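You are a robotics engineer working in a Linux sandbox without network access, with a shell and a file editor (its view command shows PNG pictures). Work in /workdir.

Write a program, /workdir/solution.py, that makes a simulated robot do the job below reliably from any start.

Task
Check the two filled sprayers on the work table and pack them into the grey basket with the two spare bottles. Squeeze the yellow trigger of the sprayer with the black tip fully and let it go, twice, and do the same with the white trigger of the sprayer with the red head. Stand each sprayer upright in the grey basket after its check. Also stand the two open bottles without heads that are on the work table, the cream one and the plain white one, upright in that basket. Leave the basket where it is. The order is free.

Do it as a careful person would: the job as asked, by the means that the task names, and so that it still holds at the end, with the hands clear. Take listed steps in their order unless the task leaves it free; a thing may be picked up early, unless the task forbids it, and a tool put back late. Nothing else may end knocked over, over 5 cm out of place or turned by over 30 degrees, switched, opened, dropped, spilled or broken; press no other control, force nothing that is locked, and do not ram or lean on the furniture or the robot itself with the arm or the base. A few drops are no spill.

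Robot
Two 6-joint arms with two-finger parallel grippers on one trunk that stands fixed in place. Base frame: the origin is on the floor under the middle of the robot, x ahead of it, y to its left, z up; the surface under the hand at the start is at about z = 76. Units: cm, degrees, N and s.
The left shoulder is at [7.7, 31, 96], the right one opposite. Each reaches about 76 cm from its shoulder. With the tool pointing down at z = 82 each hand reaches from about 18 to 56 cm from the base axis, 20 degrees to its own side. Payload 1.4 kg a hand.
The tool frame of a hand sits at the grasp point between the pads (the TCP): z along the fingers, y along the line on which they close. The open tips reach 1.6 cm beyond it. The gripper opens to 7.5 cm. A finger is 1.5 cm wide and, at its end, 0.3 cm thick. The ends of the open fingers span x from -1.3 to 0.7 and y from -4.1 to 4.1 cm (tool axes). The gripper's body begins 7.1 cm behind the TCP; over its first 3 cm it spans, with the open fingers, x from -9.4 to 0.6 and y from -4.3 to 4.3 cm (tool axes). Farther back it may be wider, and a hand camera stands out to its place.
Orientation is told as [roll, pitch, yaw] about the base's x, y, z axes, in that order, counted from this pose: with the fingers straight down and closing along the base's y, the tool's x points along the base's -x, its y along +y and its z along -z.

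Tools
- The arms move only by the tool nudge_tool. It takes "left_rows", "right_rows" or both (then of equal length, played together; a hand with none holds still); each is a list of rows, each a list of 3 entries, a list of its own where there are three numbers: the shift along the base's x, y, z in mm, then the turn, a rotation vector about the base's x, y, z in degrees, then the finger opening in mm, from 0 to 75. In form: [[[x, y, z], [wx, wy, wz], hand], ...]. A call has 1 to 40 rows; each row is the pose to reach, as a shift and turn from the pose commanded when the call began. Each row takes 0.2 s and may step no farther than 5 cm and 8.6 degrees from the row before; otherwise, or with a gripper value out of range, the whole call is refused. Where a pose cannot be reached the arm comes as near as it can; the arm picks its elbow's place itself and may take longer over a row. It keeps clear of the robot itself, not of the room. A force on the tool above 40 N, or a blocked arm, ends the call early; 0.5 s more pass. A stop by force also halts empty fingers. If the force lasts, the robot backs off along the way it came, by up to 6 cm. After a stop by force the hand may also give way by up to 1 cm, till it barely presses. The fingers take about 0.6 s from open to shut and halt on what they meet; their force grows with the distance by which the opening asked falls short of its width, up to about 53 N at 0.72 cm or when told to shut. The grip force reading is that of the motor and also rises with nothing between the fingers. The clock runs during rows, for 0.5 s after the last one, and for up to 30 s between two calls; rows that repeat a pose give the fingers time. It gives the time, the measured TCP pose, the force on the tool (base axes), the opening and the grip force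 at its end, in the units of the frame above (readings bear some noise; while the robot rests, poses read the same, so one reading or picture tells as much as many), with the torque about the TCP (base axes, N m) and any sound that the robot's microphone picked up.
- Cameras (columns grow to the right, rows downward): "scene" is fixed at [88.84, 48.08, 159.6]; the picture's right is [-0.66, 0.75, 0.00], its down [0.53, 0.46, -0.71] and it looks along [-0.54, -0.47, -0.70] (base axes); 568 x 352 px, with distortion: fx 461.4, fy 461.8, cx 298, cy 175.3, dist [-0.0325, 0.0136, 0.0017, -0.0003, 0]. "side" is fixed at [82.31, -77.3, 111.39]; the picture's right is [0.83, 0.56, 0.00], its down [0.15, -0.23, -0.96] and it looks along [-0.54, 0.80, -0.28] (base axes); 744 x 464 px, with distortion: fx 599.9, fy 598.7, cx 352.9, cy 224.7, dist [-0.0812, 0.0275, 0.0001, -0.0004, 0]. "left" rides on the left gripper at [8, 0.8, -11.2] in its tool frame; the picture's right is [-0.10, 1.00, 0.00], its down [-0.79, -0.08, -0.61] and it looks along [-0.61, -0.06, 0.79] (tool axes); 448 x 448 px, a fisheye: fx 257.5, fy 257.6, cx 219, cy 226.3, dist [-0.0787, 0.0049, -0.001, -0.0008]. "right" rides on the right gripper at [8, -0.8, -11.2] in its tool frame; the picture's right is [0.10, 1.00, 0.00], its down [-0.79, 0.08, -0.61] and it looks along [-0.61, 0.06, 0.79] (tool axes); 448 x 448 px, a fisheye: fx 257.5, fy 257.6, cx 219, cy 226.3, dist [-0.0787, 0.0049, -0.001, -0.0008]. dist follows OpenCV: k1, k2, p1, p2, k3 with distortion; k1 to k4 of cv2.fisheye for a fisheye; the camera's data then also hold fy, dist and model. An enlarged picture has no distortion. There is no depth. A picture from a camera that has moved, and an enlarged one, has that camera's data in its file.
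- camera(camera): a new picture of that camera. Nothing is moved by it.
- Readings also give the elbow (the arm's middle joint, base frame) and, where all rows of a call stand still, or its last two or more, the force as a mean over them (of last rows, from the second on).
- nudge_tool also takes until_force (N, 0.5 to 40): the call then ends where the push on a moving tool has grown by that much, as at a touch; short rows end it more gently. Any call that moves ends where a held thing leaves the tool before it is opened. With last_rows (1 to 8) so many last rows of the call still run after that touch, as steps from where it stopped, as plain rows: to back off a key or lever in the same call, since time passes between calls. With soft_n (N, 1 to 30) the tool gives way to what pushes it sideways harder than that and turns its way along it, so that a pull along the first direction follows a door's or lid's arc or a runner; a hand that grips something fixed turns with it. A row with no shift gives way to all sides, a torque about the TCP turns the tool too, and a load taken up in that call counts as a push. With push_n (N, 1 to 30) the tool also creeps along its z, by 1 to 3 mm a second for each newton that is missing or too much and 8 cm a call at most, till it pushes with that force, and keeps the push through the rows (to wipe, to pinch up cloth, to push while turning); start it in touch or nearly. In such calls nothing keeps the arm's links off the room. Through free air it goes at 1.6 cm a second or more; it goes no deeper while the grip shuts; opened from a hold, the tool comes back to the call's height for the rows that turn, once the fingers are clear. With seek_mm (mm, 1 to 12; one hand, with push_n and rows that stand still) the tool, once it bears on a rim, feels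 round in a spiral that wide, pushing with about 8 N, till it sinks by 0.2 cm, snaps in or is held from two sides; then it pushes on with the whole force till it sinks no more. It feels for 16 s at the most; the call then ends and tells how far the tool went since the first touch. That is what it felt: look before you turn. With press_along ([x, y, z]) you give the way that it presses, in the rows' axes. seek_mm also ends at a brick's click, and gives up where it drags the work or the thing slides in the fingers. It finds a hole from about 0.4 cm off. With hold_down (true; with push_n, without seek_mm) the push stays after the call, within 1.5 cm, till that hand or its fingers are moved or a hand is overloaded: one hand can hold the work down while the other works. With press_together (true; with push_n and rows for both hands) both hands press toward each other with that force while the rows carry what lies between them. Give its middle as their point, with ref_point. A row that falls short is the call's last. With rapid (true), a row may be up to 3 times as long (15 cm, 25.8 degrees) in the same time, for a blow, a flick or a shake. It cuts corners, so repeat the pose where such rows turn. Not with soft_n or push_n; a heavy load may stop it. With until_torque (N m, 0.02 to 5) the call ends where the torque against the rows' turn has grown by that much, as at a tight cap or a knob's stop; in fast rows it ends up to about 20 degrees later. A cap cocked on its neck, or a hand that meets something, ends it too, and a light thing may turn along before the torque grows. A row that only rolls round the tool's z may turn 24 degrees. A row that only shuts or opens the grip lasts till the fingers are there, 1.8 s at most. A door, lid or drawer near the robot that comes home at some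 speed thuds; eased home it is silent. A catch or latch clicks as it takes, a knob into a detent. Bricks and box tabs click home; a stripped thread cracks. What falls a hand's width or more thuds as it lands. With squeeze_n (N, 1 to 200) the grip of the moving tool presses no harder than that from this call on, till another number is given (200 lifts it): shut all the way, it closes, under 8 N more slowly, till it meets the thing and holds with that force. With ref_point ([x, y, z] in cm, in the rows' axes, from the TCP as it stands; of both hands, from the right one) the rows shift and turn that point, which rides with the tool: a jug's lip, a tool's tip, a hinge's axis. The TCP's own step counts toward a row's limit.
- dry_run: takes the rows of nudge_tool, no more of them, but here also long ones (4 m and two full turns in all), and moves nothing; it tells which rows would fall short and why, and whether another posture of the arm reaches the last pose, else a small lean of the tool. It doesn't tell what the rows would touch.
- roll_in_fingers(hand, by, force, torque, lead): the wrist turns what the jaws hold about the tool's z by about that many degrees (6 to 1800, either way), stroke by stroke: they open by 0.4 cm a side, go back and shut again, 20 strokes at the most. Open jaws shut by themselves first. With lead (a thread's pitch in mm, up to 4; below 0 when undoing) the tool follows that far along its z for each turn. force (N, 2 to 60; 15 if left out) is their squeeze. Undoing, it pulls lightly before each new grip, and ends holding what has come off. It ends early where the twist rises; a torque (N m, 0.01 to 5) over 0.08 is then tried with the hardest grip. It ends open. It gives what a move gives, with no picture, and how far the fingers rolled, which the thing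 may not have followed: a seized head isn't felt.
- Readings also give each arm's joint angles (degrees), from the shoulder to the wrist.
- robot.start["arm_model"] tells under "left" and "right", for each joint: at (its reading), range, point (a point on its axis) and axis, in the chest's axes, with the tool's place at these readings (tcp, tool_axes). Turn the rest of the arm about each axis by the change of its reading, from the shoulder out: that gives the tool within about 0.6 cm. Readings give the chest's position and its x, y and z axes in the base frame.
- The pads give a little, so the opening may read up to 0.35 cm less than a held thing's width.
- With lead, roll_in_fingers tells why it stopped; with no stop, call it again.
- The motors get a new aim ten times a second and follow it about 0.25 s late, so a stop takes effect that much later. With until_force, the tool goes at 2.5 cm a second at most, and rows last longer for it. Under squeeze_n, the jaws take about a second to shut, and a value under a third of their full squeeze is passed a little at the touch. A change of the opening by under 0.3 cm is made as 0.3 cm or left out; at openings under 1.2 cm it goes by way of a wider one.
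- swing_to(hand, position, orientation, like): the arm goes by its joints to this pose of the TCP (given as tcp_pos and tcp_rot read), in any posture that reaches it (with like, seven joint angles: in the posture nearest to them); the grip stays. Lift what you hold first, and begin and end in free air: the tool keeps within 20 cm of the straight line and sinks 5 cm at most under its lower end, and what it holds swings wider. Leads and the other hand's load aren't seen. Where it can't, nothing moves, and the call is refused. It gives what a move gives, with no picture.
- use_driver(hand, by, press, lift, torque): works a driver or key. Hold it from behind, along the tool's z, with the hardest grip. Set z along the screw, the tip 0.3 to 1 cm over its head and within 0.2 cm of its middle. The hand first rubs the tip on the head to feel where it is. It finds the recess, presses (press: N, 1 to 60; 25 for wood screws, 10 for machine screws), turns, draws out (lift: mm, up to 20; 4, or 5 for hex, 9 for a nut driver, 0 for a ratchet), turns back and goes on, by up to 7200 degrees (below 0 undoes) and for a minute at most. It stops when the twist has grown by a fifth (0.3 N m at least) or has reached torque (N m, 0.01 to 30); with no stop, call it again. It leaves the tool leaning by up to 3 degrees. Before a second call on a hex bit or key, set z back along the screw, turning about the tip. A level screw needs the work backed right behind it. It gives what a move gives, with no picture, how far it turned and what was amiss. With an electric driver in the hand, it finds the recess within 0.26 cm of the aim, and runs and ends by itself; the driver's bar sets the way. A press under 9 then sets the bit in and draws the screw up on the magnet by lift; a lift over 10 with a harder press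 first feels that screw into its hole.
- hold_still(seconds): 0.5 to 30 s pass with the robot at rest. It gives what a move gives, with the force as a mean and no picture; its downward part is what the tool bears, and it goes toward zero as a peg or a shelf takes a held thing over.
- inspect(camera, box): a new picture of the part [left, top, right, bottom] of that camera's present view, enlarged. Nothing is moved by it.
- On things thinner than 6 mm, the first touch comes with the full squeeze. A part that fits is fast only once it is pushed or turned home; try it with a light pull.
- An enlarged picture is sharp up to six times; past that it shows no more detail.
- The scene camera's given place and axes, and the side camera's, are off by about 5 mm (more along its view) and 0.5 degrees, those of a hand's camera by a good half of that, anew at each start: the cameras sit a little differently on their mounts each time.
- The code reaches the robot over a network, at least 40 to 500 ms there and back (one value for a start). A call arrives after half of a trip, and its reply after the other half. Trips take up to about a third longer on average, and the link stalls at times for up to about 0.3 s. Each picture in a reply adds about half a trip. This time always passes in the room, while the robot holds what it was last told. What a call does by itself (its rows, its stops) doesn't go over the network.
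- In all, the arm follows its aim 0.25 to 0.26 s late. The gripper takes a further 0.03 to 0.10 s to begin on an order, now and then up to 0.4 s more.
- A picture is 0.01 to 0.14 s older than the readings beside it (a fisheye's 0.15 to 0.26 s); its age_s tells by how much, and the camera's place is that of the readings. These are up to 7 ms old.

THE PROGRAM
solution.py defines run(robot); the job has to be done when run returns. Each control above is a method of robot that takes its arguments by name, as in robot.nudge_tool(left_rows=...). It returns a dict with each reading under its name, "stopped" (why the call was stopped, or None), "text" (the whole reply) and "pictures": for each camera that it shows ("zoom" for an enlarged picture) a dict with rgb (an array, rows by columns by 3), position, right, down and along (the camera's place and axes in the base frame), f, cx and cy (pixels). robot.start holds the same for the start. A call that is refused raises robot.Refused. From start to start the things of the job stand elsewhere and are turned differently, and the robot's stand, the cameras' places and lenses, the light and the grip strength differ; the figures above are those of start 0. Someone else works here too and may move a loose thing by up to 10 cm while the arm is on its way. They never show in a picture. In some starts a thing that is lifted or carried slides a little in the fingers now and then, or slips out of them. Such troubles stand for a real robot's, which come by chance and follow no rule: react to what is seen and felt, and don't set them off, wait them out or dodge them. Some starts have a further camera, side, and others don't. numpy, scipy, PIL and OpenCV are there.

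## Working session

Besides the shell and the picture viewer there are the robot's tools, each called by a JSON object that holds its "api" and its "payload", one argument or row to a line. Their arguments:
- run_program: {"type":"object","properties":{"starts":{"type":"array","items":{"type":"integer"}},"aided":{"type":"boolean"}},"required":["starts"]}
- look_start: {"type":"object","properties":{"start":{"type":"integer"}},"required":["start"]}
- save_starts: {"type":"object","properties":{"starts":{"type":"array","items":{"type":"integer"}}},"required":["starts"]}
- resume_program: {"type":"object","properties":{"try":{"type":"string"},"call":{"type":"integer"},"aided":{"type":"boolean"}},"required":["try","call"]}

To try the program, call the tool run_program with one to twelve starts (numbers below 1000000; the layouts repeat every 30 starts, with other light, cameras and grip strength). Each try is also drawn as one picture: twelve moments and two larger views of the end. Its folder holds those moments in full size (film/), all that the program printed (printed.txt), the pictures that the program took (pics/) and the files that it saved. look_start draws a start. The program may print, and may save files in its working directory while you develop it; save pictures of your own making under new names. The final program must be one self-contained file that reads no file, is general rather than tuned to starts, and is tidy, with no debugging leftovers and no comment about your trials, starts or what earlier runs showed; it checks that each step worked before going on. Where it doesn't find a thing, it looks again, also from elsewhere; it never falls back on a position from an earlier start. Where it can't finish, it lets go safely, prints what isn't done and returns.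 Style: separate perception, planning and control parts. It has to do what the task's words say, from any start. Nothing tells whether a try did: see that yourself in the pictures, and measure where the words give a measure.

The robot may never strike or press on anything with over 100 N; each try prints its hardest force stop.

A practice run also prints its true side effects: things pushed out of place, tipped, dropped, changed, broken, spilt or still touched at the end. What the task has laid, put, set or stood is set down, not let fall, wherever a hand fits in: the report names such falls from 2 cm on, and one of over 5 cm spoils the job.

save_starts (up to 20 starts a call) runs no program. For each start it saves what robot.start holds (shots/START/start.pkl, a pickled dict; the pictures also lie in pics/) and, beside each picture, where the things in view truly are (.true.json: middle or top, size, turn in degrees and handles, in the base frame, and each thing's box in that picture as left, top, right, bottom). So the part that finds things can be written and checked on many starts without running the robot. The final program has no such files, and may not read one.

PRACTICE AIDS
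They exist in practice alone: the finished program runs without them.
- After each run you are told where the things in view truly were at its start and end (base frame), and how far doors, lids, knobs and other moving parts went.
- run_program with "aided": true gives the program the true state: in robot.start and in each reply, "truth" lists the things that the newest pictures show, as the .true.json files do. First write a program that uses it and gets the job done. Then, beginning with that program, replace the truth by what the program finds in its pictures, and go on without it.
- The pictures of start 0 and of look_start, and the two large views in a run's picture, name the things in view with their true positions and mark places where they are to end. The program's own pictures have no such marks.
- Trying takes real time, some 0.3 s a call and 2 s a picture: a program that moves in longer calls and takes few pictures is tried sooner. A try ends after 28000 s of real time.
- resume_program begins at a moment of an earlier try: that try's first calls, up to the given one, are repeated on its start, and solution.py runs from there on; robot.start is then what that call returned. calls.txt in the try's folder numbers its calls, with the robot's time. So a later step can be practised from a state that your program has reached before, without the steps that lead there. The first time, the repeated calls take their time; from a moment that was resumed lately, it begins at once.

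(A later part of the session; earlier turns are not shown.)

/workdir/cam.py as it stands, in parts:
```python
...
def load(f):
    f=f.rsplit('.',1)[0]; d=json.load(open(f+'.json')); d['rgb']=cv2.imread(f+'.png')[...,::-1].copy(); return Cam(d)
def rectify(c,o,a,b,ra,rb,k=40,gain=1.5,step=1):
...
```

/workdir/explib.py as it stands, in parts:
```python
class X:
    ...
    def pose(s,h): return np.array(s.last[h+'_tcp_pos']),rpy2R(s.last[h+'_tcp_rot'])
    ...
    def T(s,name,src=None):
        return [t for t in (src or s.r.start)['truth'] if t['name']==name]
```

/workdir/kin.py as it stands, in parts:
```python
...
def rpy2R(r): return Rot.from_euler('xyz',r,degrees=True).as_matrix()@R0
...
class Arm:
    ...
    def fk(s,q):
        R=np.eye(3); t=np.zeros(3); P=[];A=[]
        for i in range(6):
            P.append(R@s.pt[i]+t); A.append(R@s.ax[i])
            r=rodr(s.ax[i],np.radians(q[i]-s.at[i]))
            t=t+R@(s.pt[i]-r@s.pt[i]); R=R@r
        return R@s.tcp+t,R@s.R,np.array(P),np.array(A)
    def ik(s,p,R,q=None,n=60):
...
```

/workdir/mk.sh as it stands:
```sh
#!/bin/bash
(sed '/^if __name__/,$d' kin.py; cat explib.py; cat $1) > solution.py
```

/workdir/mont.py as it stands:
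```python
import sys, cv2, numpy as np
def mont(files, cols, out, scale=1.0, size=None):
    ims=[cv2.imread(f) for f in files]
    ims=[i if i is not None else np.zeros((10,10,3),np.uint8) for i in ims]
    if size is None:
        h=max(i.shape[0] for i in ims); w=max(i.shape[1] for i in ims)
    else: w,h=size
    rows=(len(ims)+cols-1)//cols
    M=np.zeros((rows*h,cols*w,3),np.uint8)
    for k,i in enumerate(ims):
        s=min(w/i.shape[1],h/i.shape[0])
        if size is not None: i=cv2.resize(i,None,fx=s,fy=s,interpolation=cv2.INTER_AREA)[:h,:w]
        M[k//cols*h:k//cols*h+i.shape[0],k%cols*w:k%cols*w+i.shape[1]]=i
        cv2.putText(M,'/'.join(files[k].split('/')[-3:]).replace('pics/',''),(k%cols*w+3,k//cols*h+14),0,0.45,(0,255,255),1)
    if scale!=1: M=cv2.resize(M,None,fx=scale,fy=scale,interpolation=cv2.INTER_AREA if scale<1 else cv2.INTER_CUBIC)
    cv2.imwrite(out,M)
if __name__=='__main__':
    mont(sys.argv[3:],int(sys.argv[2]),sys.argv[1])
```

```bash
cd /workdir; head -30 runs/004_start33/printed.txt | cut -c1-400; ls runs/004_start33/pics/*.png;  python3 mont.py v/a.png 3 $(ls runs/004_start33/pics/*.png | tail -8 | head -6)
```

```text
left t 1.2 cmd [ 35.   18.4 104.5] err [-0.07  0.02 -2.22] [-0.3 -0.8 -0. ] F [-3.6, 2.7, -1.9] w 7.5 0.1 None []
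time: 1.2
left_tcp_pos: [34.97, 18.46, 102.24]
left_tcp_rot: [-0.4, -1.2, 0.1]
left_contact_force: [-3.6, 2.7, -1.9]
left_torque: [-0.03, -0.07, -0.04]
left_grip_width: 7.5
left_finger_force: 0.1
left_joint angles: [19.1, 17.9, 0.0, 73.9, 87.0, 90.0, 19.1]
left_elbow: [15.62, 26.7, 121.1]
left hand out of reach, approached as far as the arm can: row 3 (row 3: joint 4 at its end (1 is at the shoulder); short by 2.3 cm and 0.0 degrees)
right_tcp_pos: [30.82, -12.48, 96.4]
right_tcp_rot: [0.3, 0.2, 0.2]
right_contact_force: [0.1, 0.8, 0.5]
right_torque: [-0.02, -0.03, 0.02]
right_grip_width: 7.5
right_finger_force: 0.1
right_joint angles: [30.8, 15.1, 0.0, 91.0, 73.9, 89.7, 30.6]
right_elbow: [13.61, -25.42, 121.5]
left joints allow a turn about the tool's z of: [140.0, -100.0]
chest position: [0.01, -0.0, 95.99]
chest axes: [[1.0, 0.0, 0.0], [0.0, 1.0, 0.0], [0.0, 0.0, 1.0]]
dict_keys(['stopped', 'text', 'time', 'left_tcp_pos', 'left_tcp_rot', 'left_contact_force', 'left_torque', 'left_grip_width', 'left_finger_force', 'left_joint angles', 'left_elbow', 'left hand out of reach, approached as far as the arm can', 'right_tcp_pos', 'right_tcp_rot', 'right_contact_force', 'right_torque', 'right_grip_width', 'right_finger_force', 'right_joint angles', 'right_elbow', "left 
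left t 2.7 cmd [ 33.  27. 104.] err [-0.03 -0.07 -2.31] [-0.1  0.2 -0.2] F [4.8, -0.7, 4.4] w 7.5 0.0 None []
left t 3.5 cmd [ 33.   27.1 106.3] err [-0.17 -0.11 -2.46] [-0.2 -0.3 -0.4] F [-2.9, 0.7, -4.8] w 7.5 0.0 None []
left t 4.3 cmd [ 33.2  27.1 106.5] err [-0.07 -0.14 -2.46] [-0.2 -0.6 -0.3] F [-2.3, 0.7, -2.4] w 7.5 0.0 None []
left t 6.0 cmd [ 30.  27. 101.] err [-0.02  0.11 -2.27] [-0.1  0.2 -0.3] F [1.5, 2.1, 3.3] w 7.5 0.0 None []
left t 6.9 cmd [ 30.   26.9 103.3] err [-0.11  0.1  -2.56] [-0.1  0.  -0.4] F [-0.7, 3.7, -3.4] w 7.5 0.1 None []
left t 7.7 cmd [ 30.1  26.9 103.6] err [-0.08  0.01 -2.46] [-0.1 -0.5 -0.4] F [-1.5, 2.5, -4.7] w 7.5 0.0 None []
left t 9.1 cmd [30.  28.7 96. ] err [ 0.03  0.04 -1.98] [-0.2  0.1  0.2] F [0.6, -2.6, 3.3] w 7.5 0.0 None []
runs/004_start33/pics/000_left.png
runs/004_start33/pics/000_right.png
runs/004_start33/pics/000_scene.png
runs/004_start33/pics/000_side.png
runs/004_start33/pics/009_left.png
runs/004_start33/pics/013_left.png
runs/004_start33/pics/018_left.png
runs/004_start33/pics/019_side.png
runs/004_start33/pics/020_zoom.png
runs/004_start33/pics/021_zoom.png
runs/004_start33/pics/022_zoom.png
runs/004_start33/pics/023_zoom.png
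```

View /workdir/v/a.png

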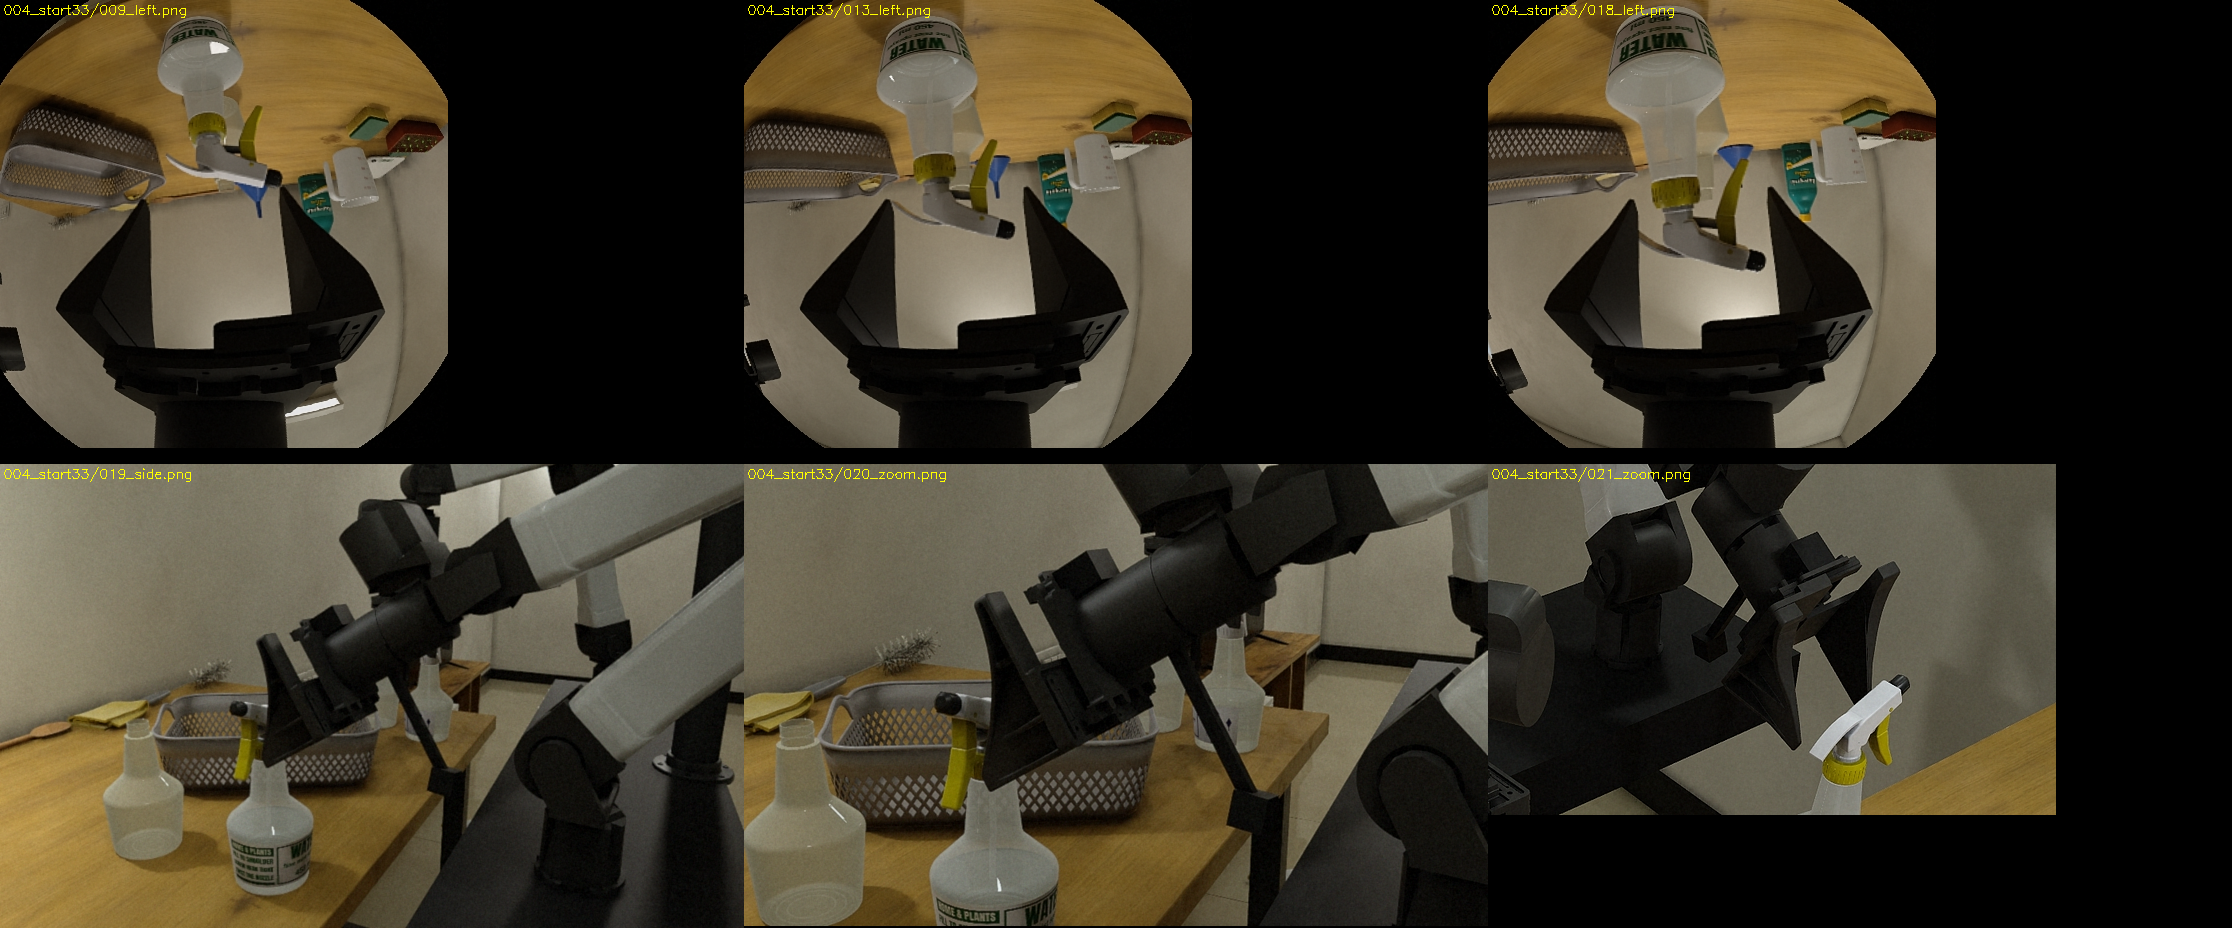

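```bash
cd /workdir; python3 - <<'E'
from cam import *; from kin import *
c=load('runs/004_start33/pics/020_zoom.png')
p=np.array([32.15,28.72,93.62]); R=Rot.from_rotvec([-.2,-.2,-.1],degrees=True).as_matrix()@rpy2R([0,-60,0])
a=rectify(c,p+3.9*R[:,1],R[:,2],-R[:,0],(-26,4),(-11,14),30,gain=3,step=2)
c=load('runs/004_start33/pics/022_zoom.png')
print(c.p)
b=rectify(c,[37,27,76],[0,1,0],[0,0,1],(-7,8),(7,22),50)
cv2.imwrite('v/a.png',np.hstack([a,b]))
E
```

```text
[18.42 29.54 92.37]
```

View /workdir/v/a.png

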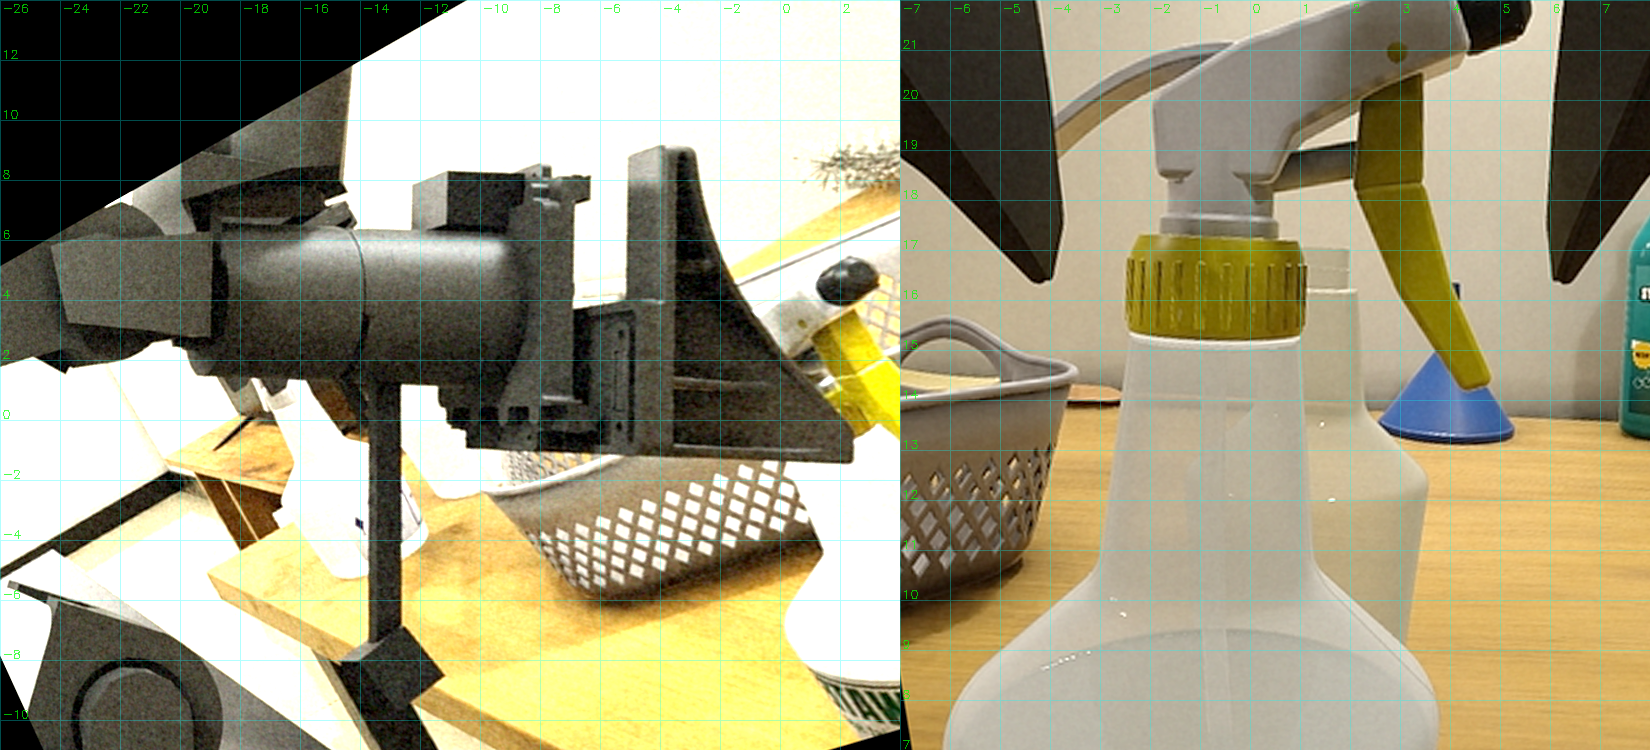

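```bash
cd /workdir; python3 - <<'E'
from kin import *
st=pickle.load(open('shots/0/start.pkl','rb')); a=Arm(st,'left'); np.set_printoptions(precision=1,suppress=True,linewidth=160)
for pitch in (0,10,20,30,40):
  for x in (24,30,36,44):
    best=None
    for z in np.arange(95,140,1.):
        q,e=a.ik(np.array([x,30,z]),rpy2R([0,-pitch,0]))
        if e<.1 and q[3]<84: best=(z,q)
    print(pitch,x,best,end=' | ')
  print()
E
cat >> explib.py <<'E'
    def joint(s,h,p,R,w=None,**kw):
        a=s.arm[h]; p0,R0_=s.cmd[h]; q0,_=a.ik(p0,R0_,s.q(h)); q1,e=a.ik(np.array(p,float),R,q0)
        if e>.1: print('UNREACHABLE',p,q1,e); return
        if w is not None: s.w[h]=w
        n=1
        while True:
            F=[a.fk(q0+(q1-q0)*k/n)[:2] for k in range(n+1)]
            if all(np.linalg.norm(A[0]-B[0])<3.5 and Rot.from_matrix(A[1]@B[1].T).magnitude()<np.radians(7) for A,B in zip(F,F[1:])): break
            n+=1
        rows=[[(10*(P-p0)).tolist(),Rot.from_matrix(Q@R0_.T).as_rotvec(degrees=True).tolist(),s.w[h]] for P,Q in F[1:]]
        s.last=s.r.nudge_tool(**{h+'_rows':rows},**kw); s.cmd[h]=(np.array(p,float),R)
        pp,RR=s.pose(h)
        odd=[k+': '+str(v) for k,v in s.last.items() if 'reach' in k or 'clear' in k]
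        print(h,'t',s.last['time'],'cmd',np.round(p,1),'q',np.round(q1),'err',np.round(pp-p,2),np.round(Rot.from_matrix(RR@R.T).as_rotvec(degrees=True),1),'F',s.last[h+'_contact_force'],s.last['stopped'],odd)
        if odd or s.last['stopped']: s.cmd[h]=(pp,RR)
        return s.last
    def shot(s,cam,box=None):
        r=s.r.camera(camera=cam) if box is None else s.r.inspect(camera=cam,box=box)
        pic=list(r['pictures'].values())[0]
        s.log=getattr(s,'log',[]); s.log.append(dict(cam=cam,box=box,pic=pic,read={k:v for k,v in s.last.items() if k not in('pictures','text','truth')},truth=r.get('truth')))
        return pic
    def save(s):
        pickle.dump(dict(start={k:v for k,v in s.r.start.items()},log=s.log),open('log.pkl','wb'))
    def zbox(s,cam,P,r):
        c=s.r.start['pictures'][cam]; H,W=c['rgb'].shape[:2]
        d=np.array(P)-c['position']; z=d@c['along']; k=c['f']/z
        u=np.array([c['cx']+k*(d@c['right']), c['cy']+k*(d@c['down'])])
        return [max(0,int(u[0]-r*k*W/H)),max(0,int(u[1]-r*k)),min(W,int(u[0]+r*k*W/H)),min(H,int(u[1]+r*k))]
E
cat > e2.py <<'E'
def run(robot):
    x=X(robot)
    B=sorted([t['centre'] for t in x.T('spray bottle')]); K=x.T('basket')[0]['centre']
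    for h,g in(('left',1),('right',-1)):
        p,R=x.pose(h)
        x.joint(h,[p[0]-2,p[1],103],rpy2R([0,-15,0]))
        x.joint(h,[27,g*28,114],rpy2R([0,-28,-g*8])); x.shot(h)
    x.shot('scene'); x.shot('side')
    for cam in('scene','side'):
        for b in B:
            try: x.shot(cam,x.zbox(cam,[b[0],b[1],86],13))
            except robot.Refused as e: print(e)
        x.shot(cam,x.zbox(cam,K,17))
    for h,g in(('left',1),('right',-1)):
        S,O=[b for b in B if b[1]*g>0]
        x.joint(h,[30,g*16,112],rpy2R([0,-28,-g*32])); x.shot(h)
        x.joint(h,[40,g*10,106],rpy2R([0,-40,-g*30])); x.shot(h)
        x.joint(h,[44,g*8,104],rpy2R([0,-20,-g*30])); x.shot(h)
        x.joint(h,[40,g*20,108],rpy2R([0,-30,0])); x.shot(h)
        x.joint(h,[O[0]-3,O[1],104],rpy2R([0,-25,0])); x.shot(h); x.shot(h,[90,20,350,280])
        x.joint(h,[S[0],S[1]-g*4,106],rpy2R([0,-30,g*80])); x.shot(h)
        x.joint(h,[S[0],S[1]-g*4,101],rpy2R([0,-45,g*85])); x.shot(h); x.shot(h,[90,20,350,280])
        x.joint(h,[S[0]-4,S[1],108],rpy2R([0,-40,0]))
        x.joint(h,[S[0]-4,S[1]+g*1.5,100],rpy2R([0,-50,0])); x.shot(h); x.shot(h,[90,20,350,280])
        x.joint(h,[S[0]-4,S[1]+g*1.5,93],rpy2R([0,-55,0])); x.shot(h); x.shot(h,[90,20,350,280])
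        x.joint(h,[S[0]-4,S[1]+g*1.5,103],rpy2R([0,-50,0]))
        x.joint(h,[27,g*28,114],rpy2R([0,-28,-g*8])); x.shot(h)
    x.save()
E
./mk.sh e2.py
```

```text
0 24 (np.float64(101.0), array([  0. , -10.1, 106.9,  83.2,  90. ,   0. ])) | 0 30 (np.float64(101.0), array([ 0. ,  2.9, 94.8, 82.3, 90. ,  0. ])) | 0 36 (np.float64(100.0), array([ 0. , 16.1, 81.5, 82.3, 90. ,  0. ])) | 0 44 (np.float64(96.0), array([ 0. , 35.5, 62.5, 82. , 90. ,  0. ])) | 
10 24 (np.float64(104.0), array([  0. , -17.6, 104.6,  83. ,  90. ,   0. ])) | 10 30 (np.float64(105.0), array([ 0. , -4.4, 91.8, 82.6, 90. ,  0. ])) | 10 36 (np.float64(105.0), array([ 0. ,  8.8, 78. , 83.2, 90. ,  0. ])) | 10 44 (np.float64(102.0), array([ 0. , 26.8, 61.1, 82.1, 90. ,  0. ])) | 
20 24 (np.float64(107.0), array([  0. , -24.1, 102. ,  82.1,  90. ,   0. ])) | 20 30 (np.float64(109.0), array([  0. , -10.3,  87.9,  82.4,  90. ,   0. ])) | 20 36 (np.float64(110.0), array([ 0. ,  3.5, 72.5, 84. , 90. ,  0. ])) | 20 44 (np.float64(108.0), array([ 0. , 21. , 55.8, 83.2, 90. ,  0. ])) | 
30 24 (np.float64(111.0), array([  0. , -28.5,  96.3,  82.2,  90. ,   0. ])) | 30 30 (np.float64(114.0), array([  0. , -13.6,  79.8,  83.8,  90. ,   0. ])) | 30 36 (np.float64(114.0), array([ 0. , -1.6, 69.9, 81.7, 90. ,  0. ])) | 30 44 (np.float64(113.0), array([ 0. , 16. , 52.3, 81.7, 90. ,  0. ])) | 
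40 24 (np.float64(116.0), array([  0.1, -30.2,  87. ,  83.2,  90. ,   0.1])) | 40 30 (np.float64(118.0), array([  0. , -17. ,  75.2,  81.8,  90. ,   0. ])) | 40 36 (np.float64(119.0), array([ 0. , -3.9, 62.5, 81.5, 90. ,  0. ])) | 40 44 (np.float64(118.0), array([ 0. , 12.6, 47.3, 80.1, 90. ,  0. ])) | 
```

{"api": "run_program", "payload": {
  "starts": [6,13],
  "aided": true
}}

```text
start 6: the program ran to its end; ended at 53 s after 66 calls; force stops 0; side effects: none; picture: runs/005_start6/film.png
truly, at the start (base frame, cm): black-tipped spray head trigger middle [32.0, 30.4, 92.4], turned to -0.0 degrees (shut 0.0, open 20.0); spray bottle middle [32.0, 27.0, 83.7], turned -90.0 degrees; grey basket top [50.6, 2.9, 76.3], turned 1.0 degrees; red spray head trigger middle [32.0, -30.5, 92.4], turned to -0.0 degrees (shut 0.0, open 20.0); spray bottle middle [32.0, -27.0, 83.7], turned 90.0 degrees; spray bottle middle [55.1, -30.9, 83.7], turned 92.0 degrees; spray bottle middle [55.2, 32.4, 83.7], turned 91.0 degrees; red spray head middle [32.0, -27.4, 86.8], turned 90.0 degrees; black-tipped spray head middle [32.0, 27.4, 86.8], turned -90.0 degrees; red spray head nozzle middle [32.0, -31.9, 96.3], turned to 90.0 degrees (shut 0.0, open 90.0); black-tipped spray head nozzle middle [32.0, 31.9, 96.3], turned to 90.0 degrees (shut 0.0, open 90.0); basket middle [50.6, 2.9, 81.3], turned 1.0 degrees
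truly, at the end (base frame, cm): black-tipped spray head trigger middle [32.0, 30.4, 92.4], turned to -0.0 degrees (shut 0.0, open 20.0); spray bottle middle [32.0, 27.0, 83.7], turned -90.0 degrees; grey basket top [50.6, 2.9, 76.3], turned 1.0 degrees; red spray head trigger middle [32.0, -30.5, 92.4], turned to -0.0 degrees (shut 0.0, open 20.0); spray bottle middle [32.0, -27.0, 83.7], turned 90.0 degrees; spray bottle middle [55.1, -30.9, 83.7], turned 92.0 degrees; spray bottle middle [55.2, 32.4, 83.7], turned 91.0 degrees; red spray head nozzle middle [32.0, -31.9, 96.3], turned to 90.0 degrees (shut 0.0, open 90.0); black-tipped spray head nozzle middle [32.0, 31.9, 96.3], turned to 90.0 degrees (shut 0.0, open 90.0); red spray head middle [32.0, -27.4, 86.8], turned 90.0 degrees; black-tipped spray head middle [32.0, 27.4, 86.8], turned -90.0 degrees
truly, parts that move: black-tipped spray head trigger turns from 0 (shut) to 20 (open) degrees: -0 at the start, -0 to -0 on the way, -0 at the end; red spray head trigger turns from 0 (shut) to 20 (open) degrees: -0 at the start, -0 to -0 on the way, -0 at the end; red spray head nozzle turns from 0 (shut) to 90 (open) degrees: 90 at the start, 90 to 90 on the way, 90 at the end; black-tipped spray head nozzle turns from 0 (shut) to 90 (open) degrees: 90 at the start, 90 to 90 on the way, 90 at the end
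 97.   9.] err [ 0.01 -0.01  0.27] [-0.4 -0.1 -0.2] F [0.6, 1.0, 3.3] None []
left t 26.8 cmd [ 28.   28.5 100. ] q [  7. -49. 140.  39.  96.   5.] err [ 0.04 -0.13  0.37] [-0.1 -0.2  0. ] F [1.2, -2.0, 3.3] None []
left t 28.5 cmd [28.  28.5 93. ] q [  8. -58. 161.  22.  97.   5.] err [-0.01 -0.13  5.76] [-0.1  4.  -0.1] F [0.7, 0.1, 2.9] None ["left hand out of reach, approached as far as the arm can: row 1 (row 1: the arm would meet the robot's body; short by 0.9 cm and 1.0 degrees)"]
left t 30.3 cmd [ 28.   28.5 103. ] q [  7. -47. 133.  45.  96.   5.] err [ 0.05 -0.1  -0.51] [ 0.   0.1 -0.1] F [-0.5, 1.9, -3.8] None []
left t 31.8 cmd [ 27  28 114] q [  5. -17.  81.  88.  89.  -3.] err [-0.05 -0.07 -0.62] [ 0.3 -0.4  0.1] F [-2.3, 0.4, -4.8] None []
right t 33.7 cmd [ 30 -16 112] q [30. -7. 79. 80. 89. -2.] err [-0.27  0.05 -0.32] [-0.1  0.3 -0.2] F [-2.5, -2.9, -4.5] None []
right t 35.8 cmd [ 40 -10 106] q [31.  1. 91. 47. 90.  0.] err [-0.13  0.1   0.36] [ 0.1 -0.4  0.1] F [0.5, -1.1, 0.6] None []
right t 37.5 cmd [ 44  -8 104] q [30. 34. 46. 80. 90.  0.] err [-0.17  0.1  -0.32] [ 0.1 -0.1  0.3] F [-7.6, -3.7, -4.5] None []
right t 39.6 cmd [ 40 -20 108] q [19.  4. 79. 68. 99. 16.] err [ 0.02  0.34 -0.2 ] [-0.   0.6  0.8] F [0.4, -0.6, 0.0] None []
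right t 41.9 cmd [ 52.1 -30.9 104. ] q [-1. 34. 48. 74. 89. -1.] err [-0.16  0.01  0.23] [-0.2 -1.  -0.4] F [-11.0, 0.2, -5.8] None []
UNREACHABLE [32.0, -23.0, 106] [ 24.37319723   6.36942844  77.23522141  88.         118.97027179
 106.4653423 ] 9.023342485887653
UNREACHABLE [32.0, -23.0, 101] [ 32.10957944  12.37200938  88.04206581  88.         129.86932611
 118.        ] 7.3461142371116805
right t 46.2 cmd [ 28. -27. 108.] q [ 12. -33. 110.  63.  97.   9.] err [-0.11 -0.18  0.04] [-0.   0.6  0.3] F [2.1, 1.2, 4.8] None []
right t 47.5 cmd [ 28.  -28.5 100. ] q [  7. -49. 140.  40.  95.   5.] err [ 0.   -0.01  0.1 ] [ 0.2 -0.  -0.2] F [1.1, 2.4, 2.5] None []
right t 49.1 cmd [ 28.  -28.5  93. ] q [  8. -58. 161.  22.  96.   4.] err [0.05 0.01 5.75] [ 0.   4.2 -0.1] F [3.0, 3.4, 4.3] None ["right hand out of reach, approached as far as the arm can: row 1 (row 1: the arm would meet the robot's body; short by 1.0 cm and 1.0 degrees)"]
right t 51.0 cmd [ 28.  -28.5 103. ] q [  7. -47. 133.  45.  95.   5.] err [-0.03  0.04 -0.38] [-0.  -0.   0.1] F [-2.2, -0.9, -5.8] None []
right t 52.5 cmd [ 27 -28 114] q [  5. -17.  81.  88.  89.  -3.] err [-0.17 -0.02 -0.1 ] [-0.2 -0.5  0.1] F [-2.3, 0.8, -6.1] None []

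start 13: the program ran to its end; ended at 40 s after 65 calls; force stops 0; side effects: none; picture: runs/005_start13/film.png
truly, at the start (base frame, cm): black-tipped spray head trigger middle [42.0, 30.4, 92.4], turned to -0.0 degrees (shut 0.0, open 20.0); spray bottle middle [42.0, 27.0, 83.7], turned -90.0 degrees; grey basket top [53.7, -0.4, 76.3], turned 23.0 degrees; red spray head trigger middle [42.0, -30.5, 92.4], turned to -0.0 degrees (shut 0.0, open 20.0); spray bottle middle [42.0, -27.0, 83.7], turned 90.0 degrees; spray bottle middle [53.8, -39.9, 83.7], turned -1.0 degrees; spray bottle middle [66.1, 29.5, 83.7], turned -159.0 degrees; red spray head middle [42.0, -27.4, 86.8], turned 90.0 degrees; black-tipped spray head nozzle middle [42.0, 31.9, 96.3], turned to 90.0 degrees (shut 0.0, open 90.0); red spray head nozzle middle [42.0, -31.9, 96.3], turned to 90.0 degrees (shut 0.0, open 90.0); black-tipped spray head middle [42.0, 27.4, 86.8], turned -90.0 degrees; basket middle [53.7, -0.4, 81.3], turned 23.0 degrees; sponge middle [65.0, 60.0, 77.6]
truly, at the end (base frame, cm): black-tipped spray head trigger middle [42.0, 30.4, 92.4], turned to -0.0 degrees (shut 0.0, open 20.0); spray bottle middle [42.0, 27.0, 83.7], turned -90.0 degrees; grey basket top [53.7, -0.4, 76.3], turned 23.0 degrees; red spray head trigger middle [42.0, -30.5, 92.4], turned to -0.0 degrees (shut 0.0, open 20.0); spray bottle middle [42.0, -27.0, 83.7], turned 90.0 degrees; spray bottle middle [53.8, -39.9, 83.7], turned -1.0 degrees; spray bottle middle [66.1, 29.5, 83.7], turned -159.0 degrees; black-tipped spray head nozzle middle [42.0, 31.9, 96.3], turned to 90.0 degrees (shut 0.0, open 90.0); red spray head nozzle middle [42.0, -31.9, 96.3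], turned to 90.0 degrees (shut 0.0, open 90.0); black-tipped spray head middle [42.0, 27.4, 86.8], turned -90.0 degrees; red spray head middle [42.0, -27.4, 86.8], turned 90.0 degrees
truly, parts that move: black-tipped spray head trigger turns from 0 (shut) to 20 (open) degrees: -0 at the start, -0 to -0 on the way, -0 at the end; red spray head trigger turns from 0 (shut) to 20 (open) degrees: -0 at the start, -0 to -0 on the way, -0 at the end; black-tipped spray head nozzle turns from 0 (shut) to 90 (open) degrees: 90 at the start, 90 to 90 on the way, 90 at the end; red spray head nozzle turns from 0 (shut) to 90 (open) degrees: 90 at the start, 90 to 90 on the way, 90 at the end
2.0, 23.0, 106] [ 17.96837793  32.15597399  37.41001948  88.         119.68790421
  99.16901443] 14.70202680131568
UNREACHABLE [42.0, 23.0, 101] [ 23.87202089  32.95202321  56.64453387  88.         132.00011844
 115.79161491] 10.666460265953473
left t 16.3 cmd [ 38.  27. 108.] q [  7. -13.  99.  54.  94.   5.] err [-0.08 -0.09 -0.13] [0.2 0.6 0.3] F [3.6, -2.5, 4.8] None []
left t 17.5 cmd [ 38.   28.5 100. ] q [  4. -24. 131.  23.  93.   3.] err [-0.02 -0.04  0.07] [0.2 0.1 0.1] F [2.8, -1.2, 3.1] None []
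left t 18.9 cmd [38.  28.5 93. ] q [  4. -23. 150.  -2.  93.   2.] err [ 0.18 -0.04  0.31] [-0.1 -0.1  0.2] F [0.0, -1.1, 3.1] None []
left t 20.4 cmd [ 38.   28.5 103. ] q [  4. -24. 124.  30.  93.   3.] err [ 0.08  0.06 -0.46] [0.1 0.1 0.4] F [-1.6, 0.4, -3.6] None []
left t 22.1 cmd [ 27  28 114] q [  5. -17.  81.  88.  89.  -3.] err [ 0.2   0.04 -0.13] [0.2 0.1 0.7] F [-1.2, 1.0, -5.3] None []
right t 23.7 cmd [ 30 -16 112] q [30. -7. 79. 79. 89. -2.] err [-0.21 -0.07 -0.07] [-0.   0.3 -0.1] F [-3.6, -2.1, -6.7] None []
right t 25.4 cmd [ 40 -10 106] q [31.  1. 91. 47. 90.  0.] err [-0.14 -0.07  0.52] [ 0.2 -0.3  0.4] F [0.2, -1.1, 1.1] None []
right t 27.0 cmd [ 44  -8 104] q [30. 34. 46. 80. 90.  0.] err [-0.12 -0.07  0.34] [ 0.3 -0.7  0.2] F [-10.8, -5.5, -7.2] None []
right t 28.7 cmd [ 40 -20 108] q [19.  4. 79. 68. 99. 16.] err [-0.25  0.26 -0.11] [0.1 0.5 0.7] F [2.4, 0.7, 1.8] None []
right t 31.1 cmd [ 50.8 -39.9 104. ] q [-13.  34.  48.  74.  84. -12.] err [-0.09  0.15  0.32] [-0.2 -0.3 -0.3] F [-10.7, 2.2, -6.5] None []
UNREACHABLE [42.0, -23.0, 106] [ 17.97891328  32.10659923  37.56035801  88.         119.6897103
  99.1577744 ] 14.643232510620079
UNREACHABLE [42.0, -23.0, 101] [ 23.88258759  32.92600667  56.71574626  88.         132.00618619
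 115.77845859] 10.63566021013449
right t 33.7 cmd [ 38. -27. 108.] q [  7. -13.  99.  54.  94.   5.] err [-0.04 -0.04  0.01] [0.2 0.4 0.2] F [3.4, 1.3, 3.8] None []
right t 34.9 cmd [ 38.  -28.5 100. ] q [  4. -24. 131.  23.  93.   2.] err [0.12 0.1  0.08] [ 0.1  0.2 -0. ] F [2.5, 1.0, 3.3] None []
right t 36.3 cmd [ 38.  -28.5  93. ] q [  4. -23. 150.  -2.  93.   2.] err [0.14 0.1  0.32] [ 0.5 -0.4  0. ] F [1.3, 0.7, 2.9] None []
right t 37.8 cmd [ 38.  -28.5 103. ] q [  4. -24. 124.  30.  93.   2.] err [-0.14 -0.08 -0.53] [-0.1  0.6 -0.3] F [-0.7, 0.8, -3.1] None []
right t 39.6 cmd [ 27 -28 114] q [  5. -17.  81.  88.  89.  -3.] err [ 0.07  0.07 -0.1 ] [-0.2 -0.1 -0.3] F [-2.4, -1.9, -4.4] None []
```

```bash
cd /workdir; python3 - <<'E'
from kin import *
st=pickle.load(open('shots/0/start.pkl','rb')); a=Arm(st,'left'); np.set_printoptions(precision=0,suppress=True,linewidth=200)
for az in (90,-90):
 for z in (91,94.3):
  for pitch in (30,45,60):
    print(az,z,pitch,end=': ')
    for x,y in((32,22),(32,32),(42,22),(42,32)):
        q,e=a.ik(np.array([x,y,z]),rpy2R([0,-pitch,az]),np.array([0,10,90,60,90,az*.9]),200)
        print(q,'%.1f'%e,end=' | ')
    print()
E
cat > e3.py <<'E'
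def run(robot):
    x=X(robot); h='left'
    x.joint(h,[33,27,104],rpy2R([0,-40,0]))
    def dry(p,R):
        p0,R0_=x.cmd[h]
        r=robot.dry_run(left_rows=[[(10*(np.array(p)-p0)).tolist(),Rot.from_matrix(R@R0_.T).as_rotvec(degrees=True).tolist(),75]])
        return r
    r=dry([30.7,28.5,90.5],rpy2R([0,-60,0])); print(r)
    r=dry([35.7,28.5,90.5],rpy2R([0,-60,0])); print(r)
    for pitch in(50,55,60,65,70):
      for y in(23.5,28.5,33.5):
        s=''
        for xx in(27,28,29,30,31,32,33):
            r=dry([xx,y,90.5],rpy2R([0,-pitch,0])); t=r['text']
            s+=' B' if 'body' in t else ' J' if 'joint' in t and 'end' in t else ' ?' if 'short' in t and 'by' in t else ' .'
        print(pitch,y,s)
E
./mk.sh e3.py
```

```text
90 91 30: [ 26.  10. 111.  74. 117. 118.] 0.4 | [  5.   1. 120.  62. 120.  96.] 0.0 | [ 19.  29.  85.  77. 118. 112.] 0.0 | [  4.  22.  95.  66. 120.  95.] 0.0 | 
90 91 45: [ 32.  19. 104.  85. 127. 118.] 5.0 | [ 14.   7. 118.  69. 133. 110.] 0.0 | [ 25.  37.  77.  88. 130. 118.] 1.7 | [ 10.  26.  93.  71. 134. 105.] 0.0 | 
90 91 60: [ 38.  30.  98.  88. 135. 118.] 8.5 | [ 21.  17. 115.  80. 144. 118.] 3.6 | [ 30.  48.  66.  88. 141. 118.] 7.3 | [ 16.  34.  89.  83. 146. 118.] 0.5 | 
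90 94.3 30: [ 26.   8. 105.  81. 117. 118.] 0.4 | [  5.  -1. 114.  70. 120.  96.] 0.0 | [ 19.  28.  79.  84. 118. 112.] 0.0 | [  4.  21.  89.  73. 120.  95.] 0.0 | 
90 94.3 45: [ 33.  17.  99.  88. 127. 118.] 4.3 | [ 14.   5. 113.  77. 133. 110.] 0.0 | [ 25.  36.  71.  88. 130. 118.] 3.6 | [ 10.  25.  87.  78. 134. 105.] 0.0 | 
90 94.3 60: [ 39.  28.  93.  88. 136. 118.] 9.3 | [ 21.  14. 111.  88. 144. 118.] 3.6 | [ 30.  48.  57.  88. 142. 118.] 11.2 | [ 16.  32.  84.  88. 146. 118.] 0.5 | 
-90 91 30: [  8.  -1. 122.  55.  60. -81.] 0.0 | [ -14.    4.  117.   67.   61. -106.] 0.0 | [  6.  20.  97.  60.  60. -84.] 0.0 | [ -10.   24.   92.   70.   61. -102.] 0.0 | 
-90 91 45: [ -1.   1. 123.  56.  45. -92.] 0.0 | [ -22.   11.  114.   76.   49. -118.] 0.7 | [ -1.  22.  98.  61.  45. -91.] 0.0 | [ -16.   30.   88.   78.   47. -113.] 0.0 | 
-90 91 60: [  -9.    9.  123.   64.   31. -108.] 0.0 | [ -28.   22.  109.   88.   40. -118.] 6.6 | [  -7.   27.   97.   67.   31. -103.] 0.0 | [ -22.   39.   82.   88.   36. -118.] 2.7 | 
-90 94.3 30: [  8.  -3. 116.  63.  60. -81.] 0.0 | [ -14.    2.  111.   75.   61. -106.] 0.0 | [  6.  19.  91.  67.  60. -84.] 0.0 | [ -10.   23.   86.   77.   61. -102.] 0.0 | 
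-90 94.3 45: [ -1.  -1. 118.  64.  45. -92.] 0.0 | [ -22.    9.  108.   83.   49. -118.] 0.7 | [ -1.  21.  93.  68.  45. -91.] 0.0 | [ -16.   28.   82.   85.   47. -113.] 0.0 | 
-90 94.3 60: [  -9.    6.  118.   72.   31. -108.] 0.0 | [ -29.   19.  105.   88.   40. -118.] 5.4 | [  -7.   25.   93.   73.   31. -103.] 0.0 | [ -22.   37.   76.   88.   36. -118.] 4.0 | 
```

{"api": "run_program", "payload": {
  "starts": [6]
}}

```text
start 6: the program ran to its end; ended at 26 s after 108 calls; force stops 0; side effects: none; picture: runs/006_start6/film.png
truly, at the start (base frame, cm): black-tipped spray head trigger middle [32.0, 30.4, 92.4], turned to -0.0 degrees (shut 0.0, open 20.0); spray bottle middle [32.0, 27.0, 83.7], turned -90.0 degrees; grey basket top [50.6, 2.9, 76.3], turned 1.0 degrees; red spray head trigger middle [32.0, -30.5, 92.4], turned to -0.0 degrees (shut 0.0, open 20.0); spray bottle middle [32.0, -27.0, 83.7], turned 90.0 degrees; spray bottle middle [55.1, -30.9, 83.7], turned 92.0 degrees; spray bottle middle [55.2, 32.4, 83.7], turned 91.0 degrees; red spray head middle [32.0, -27.4, 86.8], turned 90.0 degrees; black-tipped spray head middle [32.0, 27.4, 86.8], turned -90.0 degrees; red spray head nozzle middle [32.0, -31.9, 96.3], turned to 90.0 degrees (shut 0.0, open 90.0); black-tipped spray head nozzle middle [32.0, 31.9, 96.3], turned to 90.0 degrees (shut 0.0, open 90.0); basket middle [50.6, 2.9, 81.3], turned 1.0 degrees
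truly, at the end (base frame, cm): black-tipped spray head trigger middle [32.0, 30.4, 92.4], turned to -0.0 degrees (shut 0.0, open 20.0); spray bottle middle [32.0, 27.0, 83.7], turned -90.0 degrees; grey basket top [50.6, 2.9, 76.3], turned 1.0 degrees; red spray head trigger middle [32.0, -30.5, 92.4], turned to -0.0 degrees (shut 0.0, open 20.0); spray bottle middle [32.0, -27.0, 83.7], turned 90.0 degrees; spray bottle middle [55.1, -30.9, 83.7], turned 92.0 degrees; spray bottle middle [55.2, 32.4, 83.7], turned 91.0 degrees; black-tipped spray head nozzle middle [32.0, 31.9, 96.3], turned to 90.0 degrees (shut 0.0, open 90.0); black-tipped spray head middle [32.0, 27.4, 86.8], turned -90.0 degrees; red spray head middle [32.0, -27.4, 86.8], turned 90.0 degrees; red spray head nozzle middle [32.0, -31.9, 96.3], turned to 90.0 degrees (shut 0.0, open 90.0); basket middle [50.6, 2.9, 81.3], turned 1.0 degrees
truly, parts that move: black-tipped spray head trigger turns from 0 (shut) to 20 (open) degrees: -0 at the start, -0 to -0 on the way, -0 at the end; red spray head trigger turns from 0 (shut) to 20 (open) degrees: -0 at the start, -0 to -0 on the way, -0 at the end; red spray head nozzle turns from 0 (shut) to 90 (open) degrees: 90 at the start, 90 to 90 on the way, 90 at the end; black-tipped spray head nozzle turns from 0 (shut) to 90 (open) degrees: 90 at the start, 90 to 90 on the way, 90 at the end
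left t 2.1 cmd [ 33  27 104] q [  9. -26. 117.  49.  96.   7.] err [-0.01 -0.09  0.06] [-0.3 -0.  -0.1] F [2.4, -1.9, 3.4] None []
{'stopped': None, 'text': 'every row is in reach', 'every row is in reach': '', 'pictures': {}}
{'stopped': None, 'text': 'every row is in reach', 'every row is in reach': '', 'pictures': {}}
50 23.5  . . . . . . .
50 28.5  B B . . . . .
50 33.5  B . . . . . .
55 23.5  . . . . . . .
55 28.5  B . . . . . .
55 33.5  B . . . . . .
60 23.5  . . . . . . .
60 28.5  B . . . . . .
60 33.5  B . . . . . .
65 23.5  . . . . . . .
65 28.5  B . . . . . .
65 33.5  B . . . . . .
70 23.5  J J J J B . .
70 28.5  J J J J J J .
70 33.5  J J J J J J .
```

```bash
cd /workdir; ls runs/005_start6/ ; python3 - <<'E'
import pickle,cv2,numpy as np
ims=[]
for r,idx in (('005_start6',[0,1,14,15,16,18,19,23]),('005_start13',[0,1,27,28,29,31,32,38])):
    L=pickle.load(open(f'runs/{r}/log.pkl','rb'))['log']
    print([(i,l['cam'],l['box'] is not None) for i,l in enumerate(L)][12:])
    for i in idx:
        im=L[i]['pic']['rgb'][...,::-1].copy(); im=cv2.resize(im,(400,400)); cv2.putText(im,f'{r} {i}',(3,14),0,.5,(0,255,255)); ims.append(im)
cv2.imwrite('v/a.png',np.vstack([np.hstack(ims[k:k+4]) for k in range(0,16,4)]))
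E
```

```text
calls.txt
film
film.png
log.pkl
pics
printed.txt
solution.py
[(12, 'side', True), (13, 'side', True), (14, 'left', False), (15, 'left', False), (16, 'left', False), (17, 'left', False), (18, 'left', False), (19, 'left', True), (20, 'left', False), (21, 'left', False), (22, 'left', True), (23, 'left', False), (24, 'left', True), (25, 'left', False), (26, 'left', True), (27, 'left', False), (28, 'right', False), (29, 'right', False), (30, 'right', False), (31, 'right', False), (32, 'right', False), (33, 'right', True), (34, 'right', False), (35, 'right', False), (36, 'right', True), (37, 'right', False), (38, 'right', True), (39, 'right', False), (40, 'right', True), (41, 'right', False)]
[(12, 'side', True), (13, 'side', True), (14, 'left', False), (15, 'left', False), (16, 'left', False), (17, 'left', False), (18, 'left', False), (19, 'left', True), (20, 'left', False), (21, 'left', False), (22, 'left', True), (23, 'left', False), (24, 'left', True), (25, 'left', False), (26, 'left', True), (27, 'left', False), (28, 'right', False), (29, 'right', False), (30, 'right', False), (31, 'right', False), (32, 'right', False), (33, 'right', True), (34, 'right', False), (35, 'right', False), (36, 'right', True), (37, 'right', False), (38, 'right', True), (39, 'right', False), (40, 'right', True), (41, 'right', False)]
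```

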